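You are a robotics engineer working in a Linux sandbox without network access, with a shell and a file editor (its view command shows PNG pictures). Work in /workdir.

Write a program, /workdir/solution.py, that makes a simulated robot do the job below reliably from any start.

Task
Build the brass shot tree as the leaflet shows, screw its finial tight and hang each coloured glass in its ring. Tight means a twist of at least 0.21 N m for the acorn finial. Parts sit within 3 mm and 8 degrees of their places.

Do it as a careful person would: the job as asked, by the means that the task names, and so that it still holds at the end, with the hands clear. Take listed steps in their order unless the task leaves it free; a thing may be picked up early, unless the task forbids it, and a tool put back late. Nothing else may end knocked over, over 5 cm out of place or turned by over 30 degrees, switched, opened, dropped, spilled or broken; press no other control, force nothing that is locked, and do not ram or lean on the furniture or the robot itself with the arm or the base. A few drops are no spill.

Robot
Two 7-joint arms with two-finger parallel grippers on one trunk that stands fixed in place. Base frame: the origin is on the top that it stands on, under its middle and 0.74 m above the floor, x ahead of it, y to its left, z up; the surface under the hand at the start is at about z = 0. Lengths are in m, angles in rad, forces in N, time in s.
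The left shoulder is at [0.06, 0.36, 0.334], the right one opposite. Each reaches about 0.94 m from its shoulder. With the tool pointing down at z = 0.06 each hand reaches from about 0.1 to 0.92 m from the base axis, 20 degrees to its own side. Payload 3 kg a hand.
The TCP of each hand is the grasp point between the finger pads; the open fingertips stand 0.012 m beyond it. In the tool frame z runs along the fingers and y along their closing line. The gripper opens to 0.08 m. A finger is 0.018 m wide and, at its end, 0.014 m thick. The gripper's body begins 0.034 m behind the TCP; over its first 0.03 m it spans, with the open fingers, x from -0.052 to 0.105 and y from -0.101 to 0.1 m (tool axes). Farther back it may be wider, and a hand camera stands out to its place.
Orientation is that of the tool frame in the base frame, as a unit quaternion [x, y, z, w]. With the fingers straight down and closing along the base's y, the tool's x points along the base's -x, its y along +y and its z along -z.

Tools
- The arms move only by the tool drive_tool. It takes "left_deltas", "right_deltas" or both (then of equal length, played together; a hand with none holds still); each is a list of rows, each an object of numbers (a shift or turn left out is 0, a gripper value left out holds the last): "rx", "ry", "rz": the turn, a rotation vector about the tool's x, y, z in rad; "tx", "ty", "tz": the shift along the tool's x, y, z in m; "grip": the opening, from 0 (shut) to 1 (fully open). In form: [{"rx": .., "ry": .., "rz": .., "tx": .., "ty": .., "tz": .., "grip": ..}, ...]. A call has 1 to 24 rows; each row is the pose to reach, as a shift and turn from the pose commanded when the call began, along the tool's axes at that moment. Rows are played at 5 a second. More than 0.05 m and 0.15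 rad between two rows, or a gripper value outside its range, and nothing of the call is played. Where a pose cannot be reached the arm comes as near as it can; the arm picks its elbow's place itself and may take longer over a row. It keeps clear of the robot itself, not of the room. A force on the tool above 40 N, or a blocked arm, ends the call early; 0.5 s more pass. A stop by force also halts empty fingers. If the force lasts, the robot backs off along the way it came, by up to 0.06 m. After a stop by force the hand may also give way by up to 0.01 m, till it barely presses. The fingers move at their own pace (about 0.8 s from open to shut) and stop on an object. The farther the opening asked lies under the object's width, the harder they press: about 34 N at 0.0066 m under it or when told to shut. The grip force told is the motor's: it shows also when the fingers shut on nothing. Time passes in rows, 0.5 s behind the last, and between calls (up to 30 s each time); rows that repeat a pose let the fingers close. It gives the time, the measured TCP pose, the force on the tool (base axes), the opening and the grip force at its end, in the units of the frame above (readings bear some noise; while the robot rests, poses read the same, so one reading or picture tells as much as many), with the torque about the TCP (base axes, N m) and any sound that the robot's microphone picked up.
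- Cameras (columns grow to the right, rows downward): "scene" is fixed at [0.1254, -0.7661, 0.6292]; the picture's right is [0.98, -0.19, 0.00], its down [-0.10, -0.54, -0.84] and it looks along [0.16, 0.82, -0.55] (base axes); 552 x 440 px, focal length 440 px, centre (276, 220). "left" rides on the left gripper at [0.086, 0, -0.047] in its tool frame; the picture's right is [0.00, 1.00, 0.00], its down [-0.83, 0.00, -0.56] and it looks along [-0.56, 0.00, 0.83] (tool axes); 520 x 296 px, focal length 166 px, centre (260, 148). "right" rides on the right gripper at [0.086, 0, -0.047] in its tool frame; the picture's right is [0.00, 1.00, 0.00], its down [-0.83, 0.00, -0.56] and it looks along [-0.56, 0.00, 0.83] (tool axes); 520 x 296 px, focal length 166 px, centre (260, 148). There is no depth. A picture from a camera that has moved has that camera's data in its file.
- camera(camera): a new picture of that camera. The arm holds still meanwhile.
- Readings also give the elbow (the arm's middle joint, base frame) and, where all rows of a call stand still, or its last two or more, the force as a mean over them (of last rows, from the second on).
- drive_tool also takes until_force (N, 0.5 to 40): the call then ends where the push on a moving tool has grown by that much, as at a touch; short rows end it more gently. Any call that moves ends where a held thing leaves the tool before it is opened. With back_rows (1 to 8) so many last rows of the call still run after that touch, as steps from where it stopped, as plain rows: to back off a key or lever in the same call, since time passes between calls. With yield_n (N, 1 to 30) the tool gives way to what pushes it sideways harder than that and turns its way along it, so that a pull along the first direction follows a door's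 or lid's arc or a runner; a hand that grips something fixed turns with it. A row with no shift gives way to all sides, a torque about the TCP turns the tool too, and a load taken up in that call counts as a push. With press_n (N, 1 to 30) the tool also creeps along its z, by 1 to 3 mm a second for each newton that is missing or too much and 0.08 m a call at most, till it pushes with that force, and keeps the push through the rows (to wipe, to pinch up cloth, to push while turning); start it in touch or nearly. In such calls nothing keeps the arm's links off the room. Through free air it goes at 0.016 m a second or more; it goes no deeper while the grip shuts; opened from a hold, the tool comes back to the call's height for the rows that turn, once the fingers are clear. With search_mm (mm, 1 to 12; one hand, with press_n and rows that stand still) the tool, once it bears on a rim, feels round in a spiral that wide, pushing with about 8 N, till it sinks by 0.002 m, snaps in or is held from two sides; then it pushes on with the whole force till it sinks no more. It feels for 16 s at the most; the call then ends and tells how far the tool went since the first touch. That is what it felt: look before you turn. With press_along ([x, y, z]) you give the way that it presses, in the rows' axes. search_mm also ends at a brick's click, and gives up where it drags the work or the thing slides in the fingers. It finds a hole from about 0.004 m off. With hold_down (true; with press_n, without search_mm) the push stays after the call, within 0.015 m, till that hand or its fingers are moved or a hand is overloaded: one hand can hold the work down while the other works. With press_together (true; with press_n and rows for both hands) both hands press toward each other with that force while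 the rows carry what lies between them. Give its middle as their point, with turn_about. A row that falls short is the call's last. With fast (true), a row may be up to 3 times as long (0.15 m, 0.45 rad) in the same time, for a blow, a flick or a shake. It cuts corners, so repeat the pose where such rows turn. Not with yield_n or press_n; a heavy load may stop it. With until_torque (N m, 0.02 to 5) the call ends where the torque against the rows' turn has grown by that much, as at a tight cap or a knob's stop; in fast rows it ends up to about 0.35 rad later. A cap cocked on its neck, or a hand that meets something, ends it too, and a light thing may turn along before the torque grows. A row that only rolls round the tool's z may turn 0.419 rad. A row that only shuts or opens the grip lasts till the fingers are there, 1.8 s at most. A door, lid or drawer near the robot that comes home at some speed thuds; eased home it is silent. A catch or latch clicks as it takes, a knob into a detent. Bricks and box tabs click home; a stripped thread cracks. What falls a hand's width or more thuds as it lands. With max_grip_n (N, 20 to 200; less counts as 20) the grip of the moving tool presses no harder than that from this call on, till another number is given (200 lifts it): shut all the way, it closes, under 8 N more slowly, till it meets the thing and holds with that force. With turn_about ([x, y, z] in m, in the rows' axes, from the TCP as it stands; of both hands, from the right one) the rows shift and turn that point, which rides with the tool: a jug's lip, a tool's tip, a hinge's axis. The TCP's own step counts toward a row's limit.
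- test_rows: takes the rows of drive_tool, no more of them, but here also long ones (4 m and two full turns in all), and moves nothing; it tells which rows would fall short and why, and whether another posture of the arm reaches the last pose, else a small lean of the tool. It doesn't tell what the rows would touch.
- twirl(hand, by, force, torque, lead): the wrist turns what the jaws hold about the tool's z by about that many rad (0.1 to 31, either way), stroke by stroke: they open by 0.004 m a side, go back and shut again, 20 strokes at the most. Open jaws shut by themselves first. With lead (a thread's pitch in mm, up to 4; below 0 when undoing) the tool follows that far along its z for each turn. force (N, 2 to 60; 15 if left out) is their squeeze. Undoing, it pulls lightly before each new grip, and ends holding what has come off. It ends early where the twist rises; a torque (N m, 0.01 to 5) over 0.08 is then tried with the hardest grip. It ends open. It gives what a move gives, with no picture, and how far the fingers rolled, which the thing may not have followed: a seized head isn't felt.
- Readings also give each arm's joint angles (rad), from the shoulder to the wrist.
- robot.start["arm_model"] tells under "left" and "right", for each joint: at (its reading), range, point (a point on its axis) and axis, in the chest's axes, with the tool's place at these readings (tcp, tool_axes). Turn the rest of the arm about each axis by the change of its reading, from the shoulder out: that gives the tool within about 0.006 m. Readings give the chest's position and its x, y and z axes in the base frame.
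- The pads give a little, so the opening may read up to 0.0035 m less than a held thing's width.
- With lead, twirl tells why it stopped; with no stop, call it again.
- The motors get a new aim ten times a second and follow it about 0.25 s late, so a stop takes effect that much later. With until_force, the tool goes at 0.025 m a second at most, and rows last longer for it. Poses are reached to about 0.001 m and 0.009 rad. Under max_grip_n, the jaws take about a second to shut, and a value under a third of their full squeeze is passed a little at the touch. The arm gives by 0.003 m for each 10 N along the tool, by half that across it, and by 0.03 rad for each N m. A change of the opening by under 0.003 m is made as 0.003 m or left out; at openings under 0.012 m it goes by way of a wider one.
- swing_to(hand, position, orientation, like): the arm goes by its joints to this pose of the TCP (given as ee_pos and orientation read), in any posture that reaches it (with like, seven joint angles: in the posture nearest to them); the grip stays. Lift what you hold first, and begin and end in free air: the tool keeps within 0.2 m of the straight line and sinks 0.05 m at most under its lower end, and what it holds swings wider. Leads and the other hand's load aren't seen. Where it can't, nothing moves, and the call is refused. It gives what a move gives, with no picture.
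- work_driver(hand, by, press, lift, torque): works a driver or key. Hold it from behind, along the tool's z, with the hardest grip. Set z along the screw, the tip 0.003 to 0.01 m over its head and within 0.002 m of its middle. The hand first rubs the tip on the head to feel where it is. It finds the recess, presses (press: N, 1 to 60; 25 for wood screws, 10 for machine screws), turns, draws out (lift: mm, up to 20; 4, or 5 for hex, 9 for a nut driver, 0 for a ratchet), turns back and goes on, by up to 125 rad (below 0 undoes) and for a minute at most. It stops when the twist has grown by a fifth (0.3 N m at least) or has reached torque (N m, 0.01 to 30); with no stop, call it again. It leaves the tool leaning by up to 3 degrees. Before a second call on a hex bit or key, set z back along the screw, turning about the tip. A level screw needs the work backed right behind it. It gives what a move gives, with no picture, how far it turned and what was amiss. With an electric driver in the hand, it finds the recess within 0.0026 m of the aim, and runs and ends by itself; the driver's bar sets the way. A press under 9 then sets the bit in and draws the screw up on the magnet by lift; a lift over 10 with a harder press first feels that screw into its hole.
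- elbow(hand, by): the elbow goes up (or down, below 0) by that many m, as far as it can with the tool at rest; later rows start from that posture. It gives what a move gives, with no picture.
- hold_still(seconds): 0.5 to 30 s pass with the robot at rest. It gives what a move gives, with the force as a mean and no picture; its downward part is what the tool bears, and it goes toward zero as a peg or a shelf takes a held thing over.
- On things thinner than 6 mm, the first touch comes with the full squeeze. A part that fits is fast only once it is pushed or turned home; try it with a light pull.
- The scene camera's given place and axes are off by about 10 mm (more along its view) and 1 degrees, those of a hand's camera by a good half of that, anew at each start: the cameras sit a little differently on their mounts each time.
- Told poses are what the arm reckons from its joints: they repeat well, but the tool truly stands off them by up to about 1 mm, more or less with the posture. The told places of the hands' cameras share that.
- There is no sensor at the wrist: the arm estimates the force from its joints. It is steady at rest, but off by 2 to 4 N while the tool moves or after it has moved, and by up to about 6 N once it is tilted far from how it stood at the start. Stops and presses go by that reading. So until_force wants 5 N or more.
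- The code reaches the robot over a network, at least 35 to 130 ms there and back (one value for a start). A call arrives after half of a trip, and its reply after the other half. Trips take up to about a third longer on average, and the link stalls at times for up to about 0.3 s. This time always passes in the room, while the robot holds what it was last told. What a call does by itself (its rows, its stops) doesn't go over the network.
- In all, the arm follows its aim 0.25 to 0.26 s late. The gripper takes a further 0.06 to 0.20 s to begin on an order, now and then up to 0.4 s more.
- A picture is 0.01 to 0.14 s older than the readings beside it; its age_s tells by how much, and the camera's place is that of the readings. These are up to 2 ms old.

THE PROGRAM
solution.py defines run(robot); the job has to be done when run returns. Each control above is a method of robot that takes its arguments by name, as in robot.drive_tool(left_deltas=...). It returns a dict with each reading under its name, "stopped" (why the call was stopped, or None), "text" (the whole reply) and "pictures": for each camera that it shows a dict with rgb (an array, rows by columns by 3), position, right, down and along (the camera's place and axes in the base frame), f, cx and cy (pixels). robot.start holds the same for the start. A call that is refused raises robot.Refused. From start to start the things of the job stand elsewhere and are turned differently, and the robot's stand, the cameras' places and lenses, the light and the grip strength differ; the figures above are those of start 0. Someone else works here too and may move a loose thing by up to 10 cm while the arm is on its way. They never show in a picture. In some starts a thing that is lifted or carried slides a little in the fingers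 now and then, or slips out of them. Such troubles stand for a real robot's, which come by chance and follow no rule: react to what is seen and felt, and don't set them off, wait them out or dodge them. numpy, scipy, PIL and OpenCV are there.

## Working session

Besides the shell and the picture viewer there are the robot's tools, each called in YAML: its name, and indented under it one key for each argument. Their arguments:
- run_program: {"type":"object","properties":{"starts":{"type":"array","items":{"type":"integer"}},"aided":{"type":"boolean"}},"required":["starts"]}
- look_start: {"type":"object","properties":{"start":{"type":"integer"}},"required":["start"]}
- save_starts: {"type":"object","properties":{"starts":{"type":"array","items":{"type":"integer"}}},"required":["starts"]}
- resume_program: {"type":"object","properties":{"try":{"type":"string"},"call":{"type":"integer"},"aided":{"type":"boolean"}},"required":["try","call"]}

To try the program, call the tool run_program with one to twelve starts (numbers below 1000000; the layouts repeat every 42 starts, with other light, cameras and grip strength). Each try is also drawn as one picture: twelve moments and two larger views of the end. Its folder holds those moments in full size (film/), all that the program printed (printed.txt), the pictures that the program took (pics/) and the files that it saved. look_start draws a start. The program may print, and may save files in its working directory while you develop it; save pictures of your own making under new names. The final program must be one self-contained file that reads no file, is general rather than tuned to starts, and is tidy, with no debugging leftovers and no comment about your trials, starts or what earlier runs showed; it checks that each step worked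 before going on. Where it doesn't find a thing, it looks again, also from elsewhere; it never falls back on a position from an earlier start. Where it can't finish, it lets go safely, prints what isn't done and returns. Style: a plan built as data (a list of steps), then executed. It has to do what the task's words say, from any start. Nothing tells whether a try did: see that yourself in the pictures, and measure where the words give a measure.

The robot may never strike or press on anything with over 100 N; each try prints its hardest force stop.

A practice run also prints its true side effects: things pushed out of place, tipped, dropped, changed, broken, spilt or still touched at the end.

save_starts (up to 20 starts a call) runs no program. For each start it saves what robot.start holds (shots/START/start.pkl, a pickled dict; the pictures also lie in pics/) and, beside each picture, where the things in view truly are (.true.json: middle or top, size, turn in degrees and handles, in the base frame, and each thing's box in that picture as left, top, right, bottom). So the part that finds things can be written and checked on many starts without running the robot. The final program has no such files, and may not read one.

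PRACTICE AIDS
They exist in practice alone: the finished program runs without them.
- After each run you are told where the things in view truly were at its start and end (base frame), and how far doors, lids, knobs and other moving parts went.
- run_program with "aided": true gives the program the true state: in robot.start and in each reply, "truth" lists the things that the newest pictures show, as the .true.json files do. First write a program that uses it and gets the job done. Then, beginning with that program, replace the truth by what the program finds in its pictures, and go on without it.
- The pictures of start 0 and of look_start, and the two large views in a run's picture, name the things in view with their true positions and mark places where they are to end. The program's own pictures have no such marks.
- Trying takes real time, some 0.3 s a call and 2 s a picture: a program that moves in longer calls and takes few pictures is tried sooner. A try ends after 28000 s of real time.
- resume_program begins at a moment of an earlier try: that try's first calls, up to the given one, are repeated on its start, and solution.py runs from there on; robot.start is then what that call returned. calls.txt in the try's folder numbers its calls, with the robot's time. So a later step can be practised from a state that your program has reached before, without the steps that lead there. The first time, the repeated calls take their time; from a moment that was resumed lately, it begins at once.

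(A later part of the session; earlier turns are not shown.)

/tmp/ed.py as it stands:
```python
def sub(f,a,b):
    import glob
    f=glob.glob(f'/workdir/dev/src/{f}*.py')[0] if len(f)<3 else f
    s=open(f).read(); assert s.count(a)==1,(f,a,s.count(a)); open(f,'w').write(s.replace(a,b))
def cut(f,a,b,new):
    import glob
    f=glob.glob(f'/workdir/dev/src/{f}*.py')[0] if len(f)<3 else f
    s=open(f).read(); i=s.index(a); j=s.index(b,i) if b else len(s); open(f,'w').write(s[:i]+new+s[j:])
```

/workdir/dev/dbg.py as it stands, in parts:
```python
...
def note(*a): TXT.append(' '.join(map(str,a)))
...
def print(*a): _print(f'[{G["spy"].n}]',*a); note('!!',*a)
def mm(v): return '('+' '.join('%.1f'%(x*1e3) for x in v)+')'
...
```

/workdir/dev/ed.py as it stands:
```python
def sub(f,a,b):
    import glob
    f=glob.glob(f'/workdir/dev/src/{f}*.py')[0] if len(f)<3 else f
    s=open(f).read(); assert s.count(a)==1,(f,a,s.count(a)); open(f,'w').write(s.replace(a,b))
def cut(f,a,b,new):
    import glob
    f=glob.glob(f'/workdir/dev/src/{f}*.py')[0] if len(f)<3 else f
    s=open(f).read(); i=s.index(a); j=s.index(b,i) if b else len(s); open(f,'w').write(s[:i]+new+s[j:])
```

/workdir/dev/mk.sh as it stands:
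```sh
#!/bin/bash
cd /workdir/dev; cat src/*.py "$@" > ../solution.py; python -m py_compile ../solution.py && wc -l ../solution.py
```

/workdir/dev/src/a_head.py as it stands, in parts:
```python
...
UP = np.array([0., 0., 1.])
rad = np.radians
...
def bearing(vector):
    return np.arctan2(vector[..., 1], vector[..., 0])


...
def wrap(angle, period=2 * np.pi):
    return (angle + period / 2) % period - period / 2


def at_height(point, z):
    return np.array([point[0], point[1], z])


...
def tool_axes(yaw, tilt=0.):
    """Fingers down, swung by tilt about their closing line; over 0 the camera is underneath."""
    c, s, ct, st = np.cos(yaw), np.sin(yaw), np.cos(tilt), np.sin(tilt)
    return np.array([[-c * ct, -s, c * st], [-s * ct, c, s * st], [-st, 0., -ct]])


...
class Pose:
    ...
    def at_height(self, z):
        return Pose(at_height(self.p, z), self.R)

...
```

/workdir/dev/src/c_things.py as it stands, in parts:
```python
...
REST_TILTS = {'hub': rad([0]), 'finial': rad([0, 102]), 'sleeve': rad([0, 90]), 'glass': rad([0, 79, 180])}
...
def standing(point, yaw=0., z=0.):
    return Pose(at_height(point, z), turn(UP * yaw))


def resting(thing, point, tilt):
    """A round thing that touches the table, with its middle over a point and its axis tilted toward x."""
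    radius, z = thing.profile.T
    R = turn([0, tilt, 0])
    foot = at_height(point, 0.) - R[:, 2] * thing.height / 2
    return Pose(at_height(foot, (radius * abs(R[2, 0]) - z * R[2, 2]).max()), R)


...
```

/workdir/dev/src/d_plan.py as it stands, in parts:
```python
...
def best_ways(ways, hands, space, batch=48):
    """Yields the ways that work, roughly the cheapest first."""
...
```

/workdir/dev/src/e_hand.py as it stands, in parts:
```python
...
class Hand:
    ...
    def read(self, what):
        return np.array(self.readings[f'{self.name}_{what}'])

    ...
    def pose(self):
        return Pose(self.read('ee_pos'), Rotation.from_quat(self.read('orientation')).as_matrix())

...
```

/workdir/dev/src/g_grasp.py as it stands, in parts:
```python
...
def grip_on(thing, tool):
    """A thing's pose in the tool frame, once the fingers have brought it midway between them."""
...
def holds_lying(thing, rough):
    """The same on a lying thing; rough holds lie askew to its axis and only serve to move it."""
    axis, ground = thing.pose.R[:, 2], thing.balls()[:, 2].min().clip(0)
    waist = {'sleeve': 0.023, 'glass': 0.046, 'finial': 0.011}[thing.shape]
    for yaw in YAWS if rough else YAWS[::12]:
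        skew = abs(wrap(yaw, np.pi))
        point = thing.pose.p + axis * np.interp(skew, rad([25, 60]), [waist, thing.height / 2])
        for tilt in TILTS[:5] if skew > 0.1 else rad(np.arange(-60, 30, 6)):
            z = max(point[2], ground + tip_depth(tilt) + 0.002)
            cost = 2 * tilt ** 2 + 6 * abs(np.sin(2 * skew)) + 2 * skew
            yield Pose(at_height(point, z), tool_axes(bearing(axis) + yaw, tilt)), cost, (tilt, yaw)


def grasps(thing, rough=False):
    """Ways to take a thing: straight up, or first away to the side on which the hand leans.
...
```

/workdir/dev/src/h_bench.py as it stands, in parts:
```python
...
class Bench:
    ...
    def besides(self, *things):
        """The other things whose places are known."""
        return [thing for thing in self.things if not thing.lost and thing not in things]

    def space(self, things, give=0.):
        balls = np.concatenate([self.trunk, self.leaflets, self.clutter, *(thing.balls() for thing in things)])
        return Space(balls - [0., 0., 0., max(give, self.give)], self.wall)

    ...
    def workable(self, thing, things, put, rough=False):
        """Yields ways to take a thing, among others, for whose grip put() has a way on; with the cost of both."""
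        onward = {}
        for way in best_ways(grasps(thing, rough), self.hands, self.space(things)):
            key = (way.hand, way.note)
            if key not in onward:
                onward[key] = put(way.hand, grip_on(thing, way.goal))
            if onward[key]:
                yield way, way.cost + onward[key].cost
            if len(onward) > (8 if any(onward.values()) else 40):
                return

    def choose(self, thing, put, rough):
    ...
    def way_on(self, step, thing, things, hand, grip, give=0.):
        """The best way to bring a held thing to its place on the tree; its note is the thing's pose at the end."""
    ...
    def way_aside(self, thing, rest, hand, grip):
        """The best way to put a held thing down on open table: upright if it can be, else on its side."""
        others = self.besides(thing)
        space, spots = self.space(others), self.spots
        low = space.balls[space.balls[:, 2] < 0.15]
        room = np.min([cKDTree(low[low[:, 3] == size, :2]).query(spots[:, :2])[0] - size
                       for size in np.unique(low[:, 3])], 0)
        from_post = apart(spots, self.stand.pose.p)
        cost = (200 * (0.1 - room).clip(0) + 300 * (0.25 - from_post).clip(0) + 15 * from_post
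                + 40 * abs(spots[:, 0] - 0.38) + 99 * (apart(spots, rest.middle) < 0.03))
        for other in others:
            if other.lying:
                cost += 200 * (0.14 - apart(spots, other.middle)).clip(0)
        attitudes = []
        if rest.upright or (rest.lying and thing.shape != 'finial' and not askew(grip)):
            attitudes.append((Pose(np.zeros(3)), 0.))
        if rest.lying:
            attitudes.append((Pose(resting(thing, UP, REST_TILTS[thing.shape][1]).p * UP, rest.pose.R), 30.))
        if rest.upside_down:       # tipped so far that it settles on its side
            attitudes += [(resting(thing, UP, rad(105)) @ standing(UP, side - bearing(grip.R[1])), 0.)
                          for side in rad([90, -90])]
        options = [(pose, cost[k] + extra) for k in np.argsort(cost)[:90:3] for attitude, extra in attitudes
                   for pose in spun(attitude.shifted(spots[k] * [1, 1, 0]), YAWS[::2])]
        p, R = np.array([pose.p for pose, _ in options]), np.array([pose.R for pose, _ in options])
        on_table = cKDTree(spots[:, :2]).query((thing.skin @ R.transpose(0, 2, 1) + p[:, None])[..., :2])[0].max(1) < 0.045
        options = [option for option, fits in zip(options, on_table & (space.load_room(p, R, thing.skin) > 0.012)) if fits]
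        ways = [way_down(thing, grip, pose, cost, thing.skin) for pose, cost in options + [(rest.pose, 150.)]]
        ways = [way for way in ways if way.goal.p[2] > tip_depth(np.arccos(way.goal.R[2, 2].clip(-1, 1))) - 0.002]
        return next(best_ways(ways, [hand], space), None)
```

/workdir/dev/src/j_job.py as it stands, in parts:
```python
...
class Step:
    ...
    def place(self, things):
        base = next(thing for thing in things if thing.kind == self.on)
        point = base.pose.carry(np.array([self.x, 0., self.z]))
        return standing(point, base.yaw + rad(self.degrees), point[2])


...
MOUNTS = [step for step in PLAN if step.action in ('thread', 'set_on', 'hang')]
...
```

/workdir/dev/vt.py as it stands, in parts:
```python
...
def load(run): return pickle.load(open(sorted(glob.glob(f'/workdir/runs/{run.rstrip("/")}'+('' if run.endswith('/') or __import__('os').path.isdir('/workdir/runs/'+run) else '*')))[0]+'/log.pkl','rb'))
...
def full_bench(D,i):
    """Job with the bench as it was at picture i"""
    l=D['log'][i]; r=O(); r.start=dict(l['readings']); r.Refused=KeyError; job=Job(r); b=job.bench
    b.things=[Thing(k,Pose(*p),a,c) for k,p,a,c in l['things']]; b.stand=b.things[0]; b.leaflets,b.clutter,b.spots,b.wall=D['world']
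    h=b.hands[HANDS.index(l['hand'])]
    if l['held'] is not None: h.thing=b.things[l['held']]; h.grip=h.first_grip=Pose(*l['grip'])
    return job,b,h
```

```bash
cd /workdir/dev; cat vt.py; cat /tmp/d7.py; cat /tmp/d2.py
```

```text
# offline vision test bed for log.pkl of dbg.py
import pickle,glob,time,sys,copy
exec(''.join(open(f).read() for f in sorted(glob.glob('/workdir/dev/src/*.py'))))
_d=open('/workdir/dev/dbg.py').read(); exec(_d[_d.index('NAMES='):_d.index('def note')]); exec(_d[_d.index('def mm'):_d.index('class Spy')]); exec(_d[_d.index('def true_err'):_d.index('def hook')])
sys.path.insert(0,"/workdir/dev"); from util import save,grid
np.set_printoptions(precision=3,suppress=True,linewidth=170)
class O: pass
G['spy']=O()
def load(run): return pickle.load(open(sorted(glob.glob(f'/workdir/runs/{run.rstrip("/")}'+('' if run.endswith('/') or __import__('os').path.isdir('/workdir/runs/'+run) else '*')))[0]+'/log.pkl','rb'))
def view_of(l,hands=None):
    """the view with the things as they were thought to be"""
    h=hands[l['hand']] if hands else Hand(None,l['hand'],dict(l['readings'])); h.readings=l['readings']
    if not hands: h.mount=Pose(*l['mount']); h.table_colour=l['colour']
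    v=View(h,dict(l['pic'],rgb=cv2.imdecode(l['pic']['rgb'],1)),l['bodies']); v.things=[Thing(k,Pose(*p),a,b) for k,p,a,b in l['things']]; v.truth=l['truth']; v.l=l
    h.thing=None if l['held'] is None else v.things[l['held']]; h.grip=l['grip'] and Pose(*l['grip']); G['spy'].truth=l['truth']
    return v
def bench_of(v):
    b=Bench.__new__(Bench); b.things=v.things; b.stand=v.things[0]; return b
def survey_views(L,n=14):
    hands={h:Hand(None,h,dict(L[0]['readings'])) for h in HANDS}; V=[view_of(l,hands) for l in L[:n]]
    for h in hands.values(): h.table_colour=table_colour([v for v in V[:8] if v.hand is h])
    return V
def overlay(v,things,scale=3,box=None,reach=2,all_things=None):
    im=cv2.resize(v.rgb.astype(np.uint8),None,fx=scale,fy=scale,interpolation=cv2.INTER_CUBIC)
    for t in things:
        pts,px,n=v.edges(t,[o for o in (all_things or things) if o is not t and not (o.kind==t.kind and np.linalg.norm(o.middle-t.middle)<0.015)]); d,c=v.nearest_edges(px,n,reach)
        for q,cc in zip(px,c): cv2.circle(im,tuple(np.rint((q+0.5)*scale-0.5).astype(int)),max(1,scale//5),(0,255,255) if cc>0.4 else (255,0,0),-1 if scale>3 else 0)
    if box is not None:
        u,w=np.rint(v.project(np.array(box[0]))).clip(-100,600).astype(int); r=box[1]
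        im=np.pad(im,((400*scale,)*2,(400*scale,)*2,(0,0)))[(400+w-r)*scale:(400+w+r)*scale,(400+u-r)*scale:(400+u+r)*scale]
    return np.ascontiguousarray(im[::-1,::-1])
def dims(pairs,reach=1.5):
    """pairs: (view, thing, others) -> radial/axial residual per edge group, mm"""
    G={}
    for v,t,o in pairs:
        P,g,d,w=evidence(v,t,o,reach); L=t.pose.local(P); g=g@t.pose.R
        c=np.zeros_like(L)
        if t.kind in REACH:
            R_=REACH[t.kind]; ring=np.abs(L[:,0])>R_-RING_OUT-0.001; c[ring,0]=np.sign(L[ring,0])*R_; bar=~ring&(np.abs(L[:,0])>0.0155); c[bar,0]=L[bar,0]
        r=(L-c)*[1,1,0]; n=np.linalg.norm(r,axis=1)
        for k in range(len(L)):
            key=(round(float(n[k])*1e3,1),round(float(L[k,2])*1e3,1))
            if t.kind=='stand' and 5.4<key[0]<6.4: key=(6.0,198.0 if key[1]>197.9 else 130.)
            G.setdefault(key,[]).append((g[k]@r[k]/n[k]*1e-3,g[k,2]*1e-3,d[k],w[k]))
    for key in sorted(G,key=lambda k:k[::-1]):
        a=np.array(G[key]); x=best_step(a[:,:2]*0.7,a[:,2],a[:,3],np.zeros(2),reach)*0.7
        if len(a)>7: print(key,len(a),"h%.1f"%(a[:,3]>0).mean(),"%.2f %.2f"%tuple(x),end=" | ")
def full_bench(D,i):
    """Job with the bench as it was at picture i"""
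    l=D['log'][i]; r=O(); r.start=dict(l['readings']); r.Refused=KeyError; job=Job(r); b=job.bench
    b.things=[Thing(k,Pose(*p),a,c) for k,p,a,c in l['things']]; b.stand=b.things[0]; b.leaflets,b.clutter,b.spots,b.wall=D['world']
    h=b.hands[HANDS.index(l['hand'])]
    if l['held'] is not None: h.thing=b.things[l['held']]; h.grip=h.first_grip=Pose(*l['grip'])
    return job,b,h
exec(open('/workdir/dev/vt.py').read())
key=lambda w:(w.hand.name,round(wrap(np.degrees(bearing(w.goal.R[:,1]))-90,360)),round(np.degrees(np.arcsin(-w.goal.R[2,0]))),len(w.out),w.drift,w.gap,round(w.cost))
for run,kind,near in (('038_start1','green glass',(0.168,-0.293)),('038_start10','finial',(0.279,-0.337))):
    D=load(run); job,b,h=full_bench(D,len(D['log'])-1)
    t=min((t for t in b.things if t.kind==kind),key=lambda t:apart(t.middle,np.array(near)))
    for give in (0,0.003):
        b.give=give; t0=time.time(); print(run,give,[key(w) for w in islice(best_ways(grasps(t,True),b.hands,b.space(b.besides(t))),8)],time.time()-t0)
        rest=replace(t); t0=time.time(); w=b.choose(t,lambda hand,grip:b.way_aside(t,rest,hand,grip),True); print('   choose',w and key(w),time.time()-t0)
exec(open('/workdir/dev/vt.py').read())
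ims=[]
for run in sys.argv[1:]:
    D=load(run); job,b,h=full_bench(D,len(D['log'])-1); S=700
    im=np.full((int(0.85*S),int(1.35*S),3),255,np.uint8); P=lambda p:(int((0.75-p[1])*S),int((0.7-p[0])*S))
    for s in b.spots: cv2.circle(im,P(s),1,(170,220,170),-1)
    for c in b.trunk[b.trunk[:,2]<0.2]: cv2.circle(im,P(c),int(c[3]*S),(150,150,150),1)
    for c in b.clutter[np.argsort(b.clutter[:,2])]: cv2.circle(im,P(c),int(c[3]*S),(255,int(230-1400*c[2]),0),-1)
    for t in b.things:
        for c in t.balls(): cv2.circle(im,P(c),1,(0,0,255),-1)
    for t in {(t['name'],tuple(t['centre'])):t for l in D['log'][:14] for t in l['truth']}.values():
        if t['name'] not in NAMES: cv2.circle(im,P(t['centre']),int(min(t['size'][:2])/2*S),(0,0,0),1); cv2.putText(im,t['name'][:9]+' %.0f'%(t['foot_top_z'][1]*1e3),P(t['centre']),0,0.35,(0,0,0))
    ims.append(im)
save('a.png',np.vstack(ims))
```

```bash
cd /workdir/runs; sed -n 496,590p 040_start10/log.txt | cut -c1-200; cat > /tmp/e1.py <<'E'
exec(open('/workdir/dev/vt.py').read())
key=lambda w:(w.hand.name,round(wrap(np.degrees(bearing(w.goal.R[:,1]))-90,360)),round(np.degrees(np.arctan2(-w.goal.R[2,0],-w.goal.R[2,2]))),len(w.out),w.drift,w.gap,round(w.cost))
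D=load('040_start10')
i=len(D['log'])-1
job,b,h=full_bench(D,i)
t=next(t for t in b.things if t.kind=='green glass' and not t.placed); print(t.pose,t.lying,t.lost); t.lost=False
step=[s for s in MOUNTS if s.kind=='green glass'][1]
print('place',step.place(b.things).p)
for w in islice(best_ways(grasps(t,False),b.hands,b.space(b.besides(t))),60):
    g=grip_on(t,w.goal); on=b.way_on(step,t,b.besides(t),w.hand,g); rest=replace(t); a=b.way_aside(t,rest,w.hand,g)
    print(key(w),'on',on and key(on),'aside',a and (key(a),round(a.note.R[2,2],2)))
E
cd /workdir/dev; OMP_NUM_THREADS=1 python /tmp/e1.py
```

```text
!! aside green glass
    [392] swing r [0.3009, -0.1775, 0.4061] F[-1.6, 0.8, 0.6] g0.0795 t834.4 
    [393] swing r [0.2592, -0.7404, 0.4044] F[0.2, 2.2, 0.7] g0.0795 t837.1 
    [394] swing l [0.5202, 0.2337, 0.383] F[1.4, 2.1, -1.2] g0.0696 t840.3 
    [395] swing l [0.0764, -0.1613, 0.3504] F[1.6, 1.5, -1.2] g0.0696 t843.4 
  GRASP green glass left (75.4 -161.3 24.2) yaw -125 tilt 24 cost 6.8 out 0
    [397] drive l [0.0764, -0.1613, 0.3504] F[1.5, 1.4, -1.2] g0.0696 t844.3 
    [398] drive l [0.0755, -0.1611, 0.0933] F[0.6, 1.2, -0.5] g0.0696 t846.5 
    [399] pic 75 left
  confirm green glass True like 0.74 shift (0.1 -0.2 0.0) ERR (-0.8 -1.8 -1.1) tilt 79/79
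  neighbours ora 0.75:0.65 blu 0.82:0.77
    [400] drive l [0.0757, -0.1625, 0.025] F[0.4, 1.2, -1.7] g0.0696 t850.1 6.0
    [401] pic 76 left
  confirm green glass True like 0.56 shift (0.4 -0.0 0.0) ERR (-0.3 -1.8 -1.1) tilt 79/79
    [402] drive l [0.0765, -0.1607, 0.0238] F[2.7, 0.9, -0.1] g0.0696 t851.0 
    [403] drive l [0.0761, -0.1618, 0.0237] F[2.6, 0.4, -1.2] g0.0696 t851.8 
    [404] drive l [0.0758, -0.1618, 0.0238] F[1.0, 0.2, -1.5] g0.0492 t853.5 
    [405] drive l [0.0758, -0.162, 0.0441] F[1.8, 2.2, -1.4] g0.0459 t854.9 
    [406] drive l [0.075, -0.1599, 0.0931] F[2.2, 0.4, -2.5] g0.0459 t856.0 
    [407] drive l [0.0755, -0.1619, 0.3497] F[1.7, 0.8, -0.5] g0.0459 t859.0 
    [408] swing l [0.2831, 0.0038, 0.3412] F[1.1, 1.9, -2.9] g0.0459 t861.5 
    [409] swing l [0.3354, 0.2324, 0.3495] F[0.3, 0.7, -1.5] g0.0459 t863.6 
    [411] pic 77 left
  grip green glass False sup 0.07/68 slide (-0.0 0.0 0.0) [0. 0. 0.] ERR (-6.1 4.1 3.7) tilt 79/77
  neighbours
    [412] drive l [0.3351, 0.2333, 0.049] F[1.7, 1.4, -2.3] g0.0459 t866.4 
    [413] drive l [0.3355, 0.2321, 0.0278] F[2.3, 2.5, -1.8] g0.0459 t869.5 6.0 stopped in row 12 (left hand): the force on the tool changed by as much as was asked; the commanded pose now lies on the
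    [414] drive l [0.3355, 0.232, 0.0277] F[0.5, 2.9, -0.7] g0.0459 t870.6 7.0 stopped in row 3 (left hand): the force on the tool changed by as much as was asked; the commanded pose now lies on the r
    [415] drive l [0.3357, 0.2324, 0.0276] F[1.3, 0.6, -1.3] g0.064 t871.7 
    [416] drive l [0.3351, 0.2327, 0.0944] F[1.0, 0.0, -1.6] g0.064 t873.1 
    [417] pic 78 left
  confirm green glass True like 0.64 shift (5.2 -3.2 0.0) ERR (-0.9 -0.1 -1.1) tilt 79/79
    [418] drive l [0.3367, 0.2335, 0.3498] F[1.0, 1.1, -0.9] g0.064 t875.5 
!! aside green glass
    [419] swing l [0.3399, 0.2323, 0.3492] F[0.9, 2.0, -1.6] g0.064 t890.7 
  GRASP green glass left (340.4 232.4 24.2) yaw -2 tilt -24 cost 1.0 out 0
    [421] drive l [0.3399, 0.2323, 0.3491] F[1.0, 2.0, -1.6] g0.067 t892.0 
    [422] drive l [0.3401, 0.2327, 0.0944] F[1.2, 1.7, -1.6] g0.067 t894.2 
    [423] pic 79 left
  confirm green glass True like 0.76 shift (0.9 1.5 0.0) ERR (-0.0 1.4 -1.1) tilt 79/79
  neighbours
    [424] drive l [0.3415, 0.2335, 0.024] F[1.2, 1.8, -1.6] g0.067 t897.9 6.0
    [425] pic 80 left
  confirm green glass True like 0.61 shift (-0.2 -0.1 0.0) ERR (-0.2 1.4 -1.1) tilt 79/79
    [426] drive l [0.3411, 0.2354, 0.0243] F[0.4, 1.5, -0.9] g0.067 t898.8 
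    [427] drive l [0.3408, 0.2346, 0.0241] F[1.4, 1.6, -1.6] g0.067 t899.5 
    [428] drive l [0.3418, 0.2344, 0.0241] F[0.8, 0.7, -1.1] g0.0455 t901.3 
    [429] drive l [0.3414, 0.2344, 0.0439] F[1.4, 1.8, -1.9] g0.0455 t902.3 
    [430] drive l [0.3396, 0.2322, 0.0951] F[0.5, 1.7, -1.0] g0.0455 t903.2 
    [431] drive l [0.34, 0.2337, 0.3496] F[1.6, 0.6, -3.0] g0.0455 t905.4 
    [432] swing l [0.3422, 0.2849, 0.3495] F[0.4, 0.5, -0.8] g0.0455 t907.3 
    [434] pic 81 left
  grip green glass True sup 0.60/81 slide (-0.6 -0.0 1.1) [-0. -2.  2.] ERR (0.1 -0.2 -1.4) tilt 81/80
  neighbours
    [435] drive l [0.3426, 0.284, 0.0502] F[0.6, 1.1, -1.7] g0.0455 t910.0 
    [436] drive l [0.3418, 0.2859, 0.0253] F[1.2, 0.2, -1.1] g0.0455 t913.2 6.0
    [437] drive l [0.3418, 0.2859, 0.0252] F[1.4, 0.1, -0.5] g0.0637 t914.1 
    [438] drive l [0.3426, 0.2852, 0.0953] F[-0.3, 0.3, -0.5] g0.0637 t915.3 
    [439] pic 82 left
  confirm green glass True like 0.67 shift (0.1 3.1 0.0) ERR (-0.6 -0.1 -1.1) tilt 79/79
    [440] drive l [0.3433, 0.2843, 0.3511] F[1.0, 1.5, -1.4] g0.0637 t917.6 
!! aside green glass
    [441] swing l [0.3429, 0.2881, 0.3499] F[1.4, 1.6, -0.2] g0.0637 t925.6 
  GRASP green glass left (342.7 288.4 24.2) yaw -35 tilt -24 cost 1.0 out 0
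    [443] drive l [0.3429, 0.2882, 0.3499] F[0.3, 1.2, 0.3] g0.0667 t927.0 
    [444] drive l [0.3442, 0.2891, 0.0944] F[-0.4, 0.4, -0.4] g0.0667 t929.9 
    [445] pic 83 left
  confirm green glass True like 0.71 shift (0.7 0.5 0.0) ERR (0.2 0.3 -1.1) tilt 79/79
  neighbours
    [446] drive l [0.3435, 0.2895, 0.0239] F[0.2, 1.5, -1.6] g0.0667 t933.6 6.0
    [447] pic 84 left
  confirm green glass True like 0.62 shift (0.8 0.6 0.0) ERR (1.0 0.9 -1.1) tilt 79/79
    [448] drive l [0.3445, 0.2892, 0.0246] F[1.3, 1.0, -2.7] g0.0667 t934.5 
    [449] drive l [0.3435, 0.2889, 0.0244] F[-0.3, 1.1, -1.4] g0.0667 t935.3 
    [450] drive l [0.3435, 0.2889, 0.0243] F[-0.5, 1.1, -1.3] g0.0462 t937.0 
    [451] drive l [0.3432, 0.2889, 0.0442] F[0.2, 1.2, -2.2] g0.0462 t937.9 
    [452] drive l [0.3441, 0.2884, 0.0941] F[1.1, 0.8, -1.6] g0.0462 t938.9 
    [453] drive l [0.3412, 0.2887, 0.3501] F[2.4, 0.2, -2.5] g0.0462 t941.1 
    [454] swing l [0.3423, 0.2661, 0.3502] F[0.6, 1.7, -1.8] g0.0462 t942.4 
    [456] pic 85 left
  grip green glass True sup 0.61/80 slide (0.0 0.1 0.4) [-0.  -1.  -0.1] ERR (0.4 0.8 -0.2) tilt 80/79
  neighbours
    [457] drive l [0.341, 0.2651, 0.0496] F[1.9, 1.1, -2.5] g0.0459 t945.1 
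    [458] drive l [0.3431, 0.2656, 0.0265] F[0.9, 2.4, -0.5] g0.0459 t948.4 6.0 stopped in row 13 (left hand): the force on the tool changed by as much as was asked; the commanded pose now lies on the
    [459] drive l [0.3418, 0.265, 0.0257] F[0.6, 2.9, 3.5] g0.0459 t949.2 7.0
    [460] drive l [0.3417, 0.265, 0.0248] F[0.8, 1.4, -1.3] g0.0637 t950.2 
    [461] drive l [0.3414, 0.265, 0.0944] F[0.7, 1.0, -2.9] g0.0637 t951.4 
    [462] pic 86 left
  confirm green glass True like 0.73 shift (-2.0 0.3 0.0) ERR (0.4 1.2 -1.1) tilt 79/79
    [463] drive l [0.3423, 0.2661, 0.3502] F[1.2, 0.3, -1.8] g0.0637 t953.8 
!! aside green glass
    [464] swing l [0.3407, 0.2652, 0.3495] F[0.5, 1.0, -1.6] g0.0637 t962.7 
  GRASP green glass left (340.4 265.3 24.2) yaw -33 tilt -24 cost 1.0 out 0
    [466] drive l [0.3404, 0.2652, 0.3502] F[0.3, 0.1, -0.5] g0.0667 t964.0 
    [467] drive l [0.3394, 0.2647, 0.0938] F[1.3, 0.4, -0.3] g0.0667 t966.3 
Pose(p=array([0.38 , 0.28 , 0.015]), R=array([[-0.166, -0.494, -0.854],
       [ 0.094, -0.87 ,  0.484],
       [-0.982,  0.   ,  0.191]])) True True
place [ 0.271 -0.112  0.027]
('left', -30, -24, 0, 0.0, np.float64(0.066), 1) on None aside (('left', -30, -24, 0, 0.0, np.float64(0.066), 34), np.float64(0.19))
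('left', -30, -30, 0, 0.0, np.float64(0.066), 1) on None aside (('left', -30, -30, 0, 0.0, np.float64(0.066), 34), np.float64(0.19))
('right', 150, 6, 0, 0.0, np.float64(0.066), 1) on None aside (('right', 150, 6, 0, 0.0, np.float64(0.066), 35), np.float64(0.19))
('right', 150, 12, 0, 0.0, np.float64(0.066), 1) on None aside (('right', 150, 12, 0, 0.0, np.float64(0.066), 35), np.float64(0.19))
('right', 150, 0, 0, 0.0, np.float64(0.066), 1) on None aside (('right', 150, 0, 0, 0.0, np.float64(0.066), 35), np.float64(0.19))
('left', -30, -36, 0, 0.0, np.float64(0.066), 1) on None aside (('left', -30, -36, 0, 0.0, np.float64(0.066), 34), np.float64(0.19))
('right', 150, 18, 0, 0.0, np.float64(0.066), 1) on None aside (('right', 150, 18, 0, 0.0, np.float64(0.066), 35), np.float64(0.19))
('right', -30, -6, 0, 0.0, np.float64(0.066), 2) on None aside (('right', 150, -6, 0, 0.0, np.float64(0.066), 35), np.float64(0.19))
('right', -30, -12, 0, 0.0, np.float64(0.066), 2) on None aside (('right', 30, -12, 0, 0.0, np.float64(0.066), 35), np.float64(0.19))
('left', 150, 24, 0, 0.0, np.float64(0.066), 2) on None aside (('left', -180, 24, 0, 0.0, np.float64(0.066), 35), np.float64(0.19))
('right', 150, -6, 0, 0.0, np.float64(0.066), 2) on None aside (('right', -180, -6, 0, 0.0, np.float64(0.066), 35), np.float64(0.19))
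('right', -30, -18, 0, 0.0, np.float64(0.066), 2) on None aside (('right', 90, -18, 0, 0.0, np.float64(0.066), 35), np.float64(0.19))
('right', 150, 24, 0, 0.0, np.float64(0.066), 2) on None aside (('right', 150, 24, 0, 0.0, np.float64(0.066), 35), np.float64(0.19))
('right', -30, -24, 0, 0.0, np.float64(0.066), 2) on None aside (('right', 120, -24, 0, 0.0, np.float64(0.066), 35), np.float64(0.19))
('left', -30, -42, 0, 0.0, np.float64(0.066), 2) on None aside (('left', -30, -42, 0, 0.0, np.float64(0.066), 35), np.float64(0.19))
('right', -30, -30, 0, 0.0, np.float64(0.066), 2) on None aside (('right', 120, -30, 0, 0.0, np.float64(0.066), 35), np.float64(0.19))
('right', -30, -36, 0, 0.0, np.float64(0.066), 2) on None aside (('right', 120, -36, 0, 0.0, np.float64(0.066), 35), np.float64(0.19))
('right', -30, -42, 0, 0.0, np.float64(0.066), 3) on None aside (('right', 150, -42, 0, 0.0, np.float64(0.066), 36), np.float64(0.19))
('left', -30, -18, 0, 0.0, np.float64(0.066), 3) on None aside (('left', -30, -18, 0, 0.0, np.float64(0.066), 35), np.float64(0.19))
('left', 150, 18, 0, 0.0, np.float64(0.066), 4) on None aside (('left', -180, 18, 0, 0.0, np.float64(0.066), 36), np.float64(0.19))
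('left', -30, -48, 0, 0.0, np.float64(0.066), 4) on None aside (('left', -30, -48, 0, 0.0, np.float64(0.066), 37), np.float64(0.19))
('right', -30, 0, 0, 0.0, np.float64(0.066), 5) on None aside (('right', 150, 0, 0, 0.0, np.float64(0.066), 35), np.float64(0.19))
('right', 150, -12, 0, 0.0, np.float64(0.066), 5) on None aside (('right', -180, -12, 0, 0.0, np.float64(0.066), 35), np.float64(0.19))
('right', -30, -48, 0, 0.0, np.float64(0.066), 6) on None aside (('right', -30, -48, 0, 0.0, np.float64(0.066), 38), np.float64(0.19))
('left', -30, -12, 0, 0.0, np.float64(0.066), 6) on None aside (('left', -120, -12, 0, 0.0, np.float64(0.066), 36), np.float64(0.19))
('left', 150, 12, 0, 0.0, np.float64(0.066), 6) on None aside (('left', -120, 12, 0, 0.0, np.float64(0.066), 36), np.float64(0.19))
('right', -30, 6, 0, 0.0, np.float64(0.066), 9) on None aside (('right', -60, -73, 0, 0.0, np.float64(0.066), 16), np.float64(1.0))
('left', -30, -54, 0, 0.0, np.float64(0.066), 9) on None aside (('left', -30, -54, 0, 0.0, np.float64(0.066), 41), np.float64(0.19))
('left', -30, -24, 2, 0.0, np.float64(0.066), 9) on None aside (('left', -30, -24, 0, 0.0, np.float64(0.066), 34), np.float64(0.19))
('left', -30, -24, 2, 0.0, np.float64(0.066), 9) on None aside (('left', -30, -24, 0, 0.0, np.float64(0.066), 34), np.float64(0.19))
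('left', -30, -18, 2, 0.0, np.float64(0.066), 9) on None aside (('left', -30, -18, 0, 0.0, np.float64(0.066), 35), np.float64(0.19))
('right', 150, 18, 2, 0.0, np.float64(0.066), 9) on None aside (('right', 150, 18, 0, 0.0, np.float64(0.066), 35), np.float64(0.19))
('right', 150, 18, 2, 0.0, np.float64(0.066), 9) on None aside (('right', 150, 18, 0, 0.0, np.float64(0.066), 35), np.float64(0.19))
('left', -30, -18, 2, 0.0, np.float64(0.066), 10) on None aside (('left', -30, -18, 0, 0.0, np.float64(0.066), 35), np.float64(0.19))
('left', 150, 24, 2, 0.0, np.float64(0.066), 10) on None aside (('left', -180, 24, 0, 0.0, np.float64(0.066), 35), np.float64(0.19))
('left', 150, 24, 2, 0.0, np.float64(0.066), 10) on None aside (('left', -180, 24, 0, 0.0, np.float64(0.066), 35), np.float64(0.19))
('right', -30, -18, 2, 0.0, np.float64(0.066), 10) on None aside (('right', 90, -18, 0, 0.0, np.float64(0.066), 35), np.float64(0.19))
('right', -30, -18, 2, 0.0, np.float64(0.066), 10) on None aside (('right', 90, -18, 0, 0.0, np.float64(0.066), 35), np.float64(0.19))
('right', 150, 24, 2, 0.0, np.float64(0.066), 10) on None aside (('right', 150, 24, 0, 0.0, np.float64(0.066), 35), np.float64(0.19))
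('right', 150, 24, 2, 0.0, np.float64(0.066), 10) on None aside (('right', 150, 24, 0, 0.0, np.float64(0.066), 35), np.float64(0.19))
('left', 150, 18, 2, 0.0, np.float64(0.066), 10) on None aside (('left', -180, 18, 0, 0.0, np.float64(0.066), 36), np.float64(0.19))
('right', -30, -24, 2, 0.0, np.float64(0.066), 10) on None aside (('right', 120, -24, 0, 0.0, np.float64(0.066), 35), np.float64(0.19))
('right', -30, -24, 2, 0.0, np.float64(0.066), 10) on None aside (('right', 120, -24, 0, 0.0, np.float64(0.066), 35), np.float64(0.19))
('right', -30, -54, 0, 0.0, np.float64(0.066), 10) on None aside (('right', -30, -54, 0, 0.0, np.float64(0.066), 42), np.float64(0.19))
('left', 150, 18, 2, 0.0, np.float64(0.066), 10) on None aside (('left', -180, 18, 0, 0.0, np.float64(0.066), 36), np.float64(0.19))
('left', -30, -30, 2, 0.0, np.float64(0.066), 9) on None aside (('left', -30, -30, 0, 0.0, np.float64(0.066), 34), np.float64(0.19))
('left', -30, -30, 2, 0.0, np.float64(0.066), 9) on None aside (('left', -30, -30, 0, 0.0, np.float64(0.066), 34), np.float64(0.19))
('left', -30, -36, 2, 0.0, np.float64(0.066), 9) on None aside (('left', -30, -36, 0, 0.0, np.float64(0.066), 34), np.float64(0.19))
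('left', -30, -36, 2, 0.0, np.float64(0.066), 9) on None aside (('left', -30, -36, 0, 0.0, np.float64(0.066), 34), np.float64(0.19))
('left', -30, -42, 2, 0.0, np.float64(0.066), 10) on None aside (('left', -30, -42, 0, 0.0, np.float64(0.066), 35), np.float64(0.19))
('left', -30, -42, 2, 0.0, np.float64(0.066), 10) on None aside (('left', -30, -42, 0, 0.0, np.float64(0.066), 35), np.float64(0.19))
('right', -30, -30, 2, 0.0, np.float64(0.066), 10) on None aside (('right', 120, -30, 0, 0.0, np.float64(0.066), 35), np.float64(0.19))
('right', -30, -30, 2, 0.0, np.float64(0.066), 10) on None aside (('right', 120, -30, 0, 0.0, np.float64(0.066), 35), np.float64(0.19))
('right', -30, -36, 2, 0.0, np.float64(0.066), 10) on None aside (('right', 120, -36, 0, 0.0, np.float64(0.066), 35), np.float64(0.19))
('right', -30, -36, 2, 0.0, np.float64(0.066), 10) on None aside (('right', 120, -36, 0, 0.0, np.float64(0.066), 35), np.float64(0.19))
('right', -30, -42, 2, 0.0, np.float64(0.066), 11) on None aside (('right', 150, -42, 0, 0.0, np.float64(0.066), 36), np.float64(0.19))
('right', -30, -42, 2, 0.0, np.float64(0.066), 11) on None aside (('right', 150, -42, 0, 0.0, np.float64(0.066), 36), np.float64(0.19))
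('left', -30, -48, 2, 0.0, np.float64(0.066), 12) on None aside (('left', -30, -48, 0, 0.0, np.float64(0.066), 37), np.float64(0.19))
('left', -30, -48, 2, 0.0, np.float64(0.066), 12) on None aside (('left', -30, -48, 0, 0.0, np.float64(0.066), 37), np.float64(0.19))
('right', -30, -48, 2, 0.0, np.float64(0.066), 14) on None aside (('right', -30, -48, 0, 0.0, np.float64(0.066), 38), np.float64(0.19))
```

```bash
cd /workdir/dev; cat > /tmp/e2.py <<'E'
exec(open('/workdir/dev/vt.py').read())
D=load('040_start10')
job,b,h=full_bench(D,len(D['log'])-1)
t=next(t for t in b.things if t.kind=='green glass' and not t.placed); t.lost=False
if sys.argv[1]!='glass': t.kind=sys.argv[1]
b.things=[x for x in b.things if x.placed or x is t]
for spot in eval(sys.argv[2]):
    out=[]
    for yaw in range(0,360,45):
        P=resting(t,UP*0,REST_TILTS[t.shape][1]); t.pose=standing(np.array(spot),rad(yaw))@P
        best=(99,)
        seen=set()
        for w in best_ways(grasps(t,False),b.hands,b.space(b.besides(t))):
            if (w.hand,w.note) in seen: continue
            seen.add((w.hand,w.note)); g=grip_on(t,w.goal)
            fin=np.degrees(np.arccos(-g.R[2,2]))
            if fin>76 or w.cost>best[0]-3: continue
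            a=b.way_aside(t,replace(t),w.hand,g)
            if a and a.note.R[2,2]>0.9 and a.cost+w.cost<best[0]: best=(a.cost+w.cost,w.hand.name[0],np.degrees(w.note[0]),np.degrees(w.note[1]))
        out.append('%d:'%yaw+('%.0f%s/%.0f/%.0f'%best if len(best)>1 else '--'))
    print(spot,*out,flush=True)
E
export OMP_NUM_THREADS=1; (timeout 500 python /tmp/e2.py glass "[(0.36,0.28),(0.45,0.3),(0.3,0.4)]" > /tmp/o1.txt 2>&1 &  timeout 500 python /tmp/e2.py sleeve "[(0.36,0.28),(0.45,0.3),(0.3,0.4)]" > /tmp/o2.txt 2>&1; wait); cat /tmp/o1.txt /tmp/o2.txt
```

```text
(0.36, 0.28) 0:6l/24/180 45:8l/18/180 90:12l/18/180 135:-- 180:10r/18/180 225:9r/18/180 270:8r/24/180 315:6l/24/180
(0.45, 0.3) 0:-- 45:12l/12/180 90:-- 135:-- 180:10r/-42/0 225:8r/24/180 270:8r/24/180 315:8l/-42/0
(0.3, 0.4) 0:13l/-36/0 45:18l/18/180 90:-- 135:-- 180:-- 225:-- 270:10r/-42/0 315:9r/24/180
(0.36, 0.28) 0:-- 45:-- 90:-- 135:-- 180:-- 225:-- 270:-- 315:--
(0.45, 0.3) 0:-- 45:-- 90:-- 135:-- 180:-- 225:-- 270:-- 315:--
(0.3, 0.4) 0:-- 45:-- 90:-- 135:-- 180:-- 225:-- 270:-- 315:--
```

```bash
cd /workdir/dev; cat > /tmp/p.py <<'E'
from ed import *
sub('g','''            cost = 2 * tilt ** 2 + 6 * abs(np.sin(2 * skew)) + 2 * skew
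            yield Pose(at_height(point, z), tool_axes(bearing(axis) + yaw, tilt)), cost, (tilt, yaw)
''','''            tool = Pose(at_height(point, z), tool_axes(bearing(axis) + yaw, tilt))
            cost = 2 * tilt ** 2 + 6 * abs(np.sin(2 * skew)) + 2 * skew
            if thing.shape == 'glass' and (skew > 0.1 or tool.R[:, 2] @ axis > -0.24):
                cost += 15         # this hold can't stand it up
            yield tool, cost, (tilt, yaw)
''')
sub('h','''            if len(onward) > (8 if any(onward.values()) else 40):''','''            if len(onward) > (8 if any(way and way.cost < 30 for way in onward.values()) else 40):''')
sub('h','''rest.pose.R), 30.))''','''rest.pose.R), 40.))''')
sub('h','''        options = [(pose, cost[k] + extra) for k in np.argsort(cost)[:90:3] for attitude, extra in attitudes
''','''        # on its side, it is best taken again with its top toward the middle of the table
        options = [(pose, cost[k] + extra + 6 * pose.R[1, 2] * np.sign(spots[k, 1]))
                   for k in np.argsort(cost)[:90:3] for attitude, extra in attitudes
''')
E
python /tmp/p.py 2>&1 || (cp /tmp/p.py ./p_.py; python p_.py; rm p_.py)
cat > /tmp/e1.py <<'E'
exec(open('/workdir/dev/vt.py').read())
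key=lambda w:(w.hand.name,round(wrap(np.degrees(bearing(w.goal.R[:,1]))-90,360)),round(np.degrees(np.arctan2(-w.goal.R[2,0],-w.goal.R[2,2]))),len(w.out),w.drift,round(w.cost))
D=load('040_start10')
for i in (75,79,83,87,91,95,len(D['log'])-2):
    job,b,h=full_bench(D,i)
    for hh in b.hands: hh.thing=None
    t=next(t for t in b.things if t.kind=='green glass' and not t.placed); t.lost=False
    rest=replace(t); t0=time.time(); put=lambda hand,grip:b.way_aside(t,rest,hand,grip); w=b.choose(t,put,True); a=put(w.hand,grip_on(t,w.goal))
    print(i,mm(t.middle),round(np.degrees(bearing(t.pose.R[:,2]))),key(w),key(a),mm(a.note.p),a.note.R[:,2],time.time()-t0)
E
OMP_NUM_THREADS=1 python /tmp/e1.py
```

```text
75 (81.1 -145.6 20.9) -110 ('left', -125, 24, 0, 0.0, 23) ('left', -125, 24, 0, 0.0, 40) (380.0 240.0 15.4) [-0.332 -0.924  0.191] 12.276453256607056
79 (357.1 231.9 20.9) 178 ('right', -2, 18, 0, 0.0, 2) ('right', -30, -61, 0, 0.0, 7) (380.0 300.0 0.0) [0. 0. 1.] 4.122849225997925
83 (356.4 278.9 20.9) 145 ('right', 145, -6, 0, 0.0, 1) ('right', -95, -6, 0, 0.0, 41) (400.0 240.0 15.4) [-0.079 -0.978  0.191] 19.12934112548828
87 (354.4 256.2 20.9) 147 ('right', -33, 6, 0, 0.0, 4) ('right', -30, -73, 0, 0.0, 14) (340.0 300.0 0.0) [0. 0. 1.] 4.089343547821045
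91 (351.2 283.6 20.9) 177 ('right', -3, 18, 0, 0.0, 3) ('right', -60, -61, 0, 0.0, 7) (380.0 320.0 0.0) [0. 0. 1.] 3.9903459548950195
95 (354.8 253.7 20.9) 150 ('right', -30, 6, 0, 0.0, 3) ('right', -30, -73, 0, 0.0, 13) (380.0 280.0 0.0) [0. 0. 1.] 5.639065980911255
172 (355.1 294.6 348.0) 151 ('right', -29, 18, 0, 0.0, 2) ('right', -60, -61, 0, 0.0, 7) (380.0 320.0 0.0) [0. 0. 1.] 7.160557508468628
```

```bash
cd /workdir/dev; ./mk.sh dbg.py
```

```text
2114 ../solution.py
```

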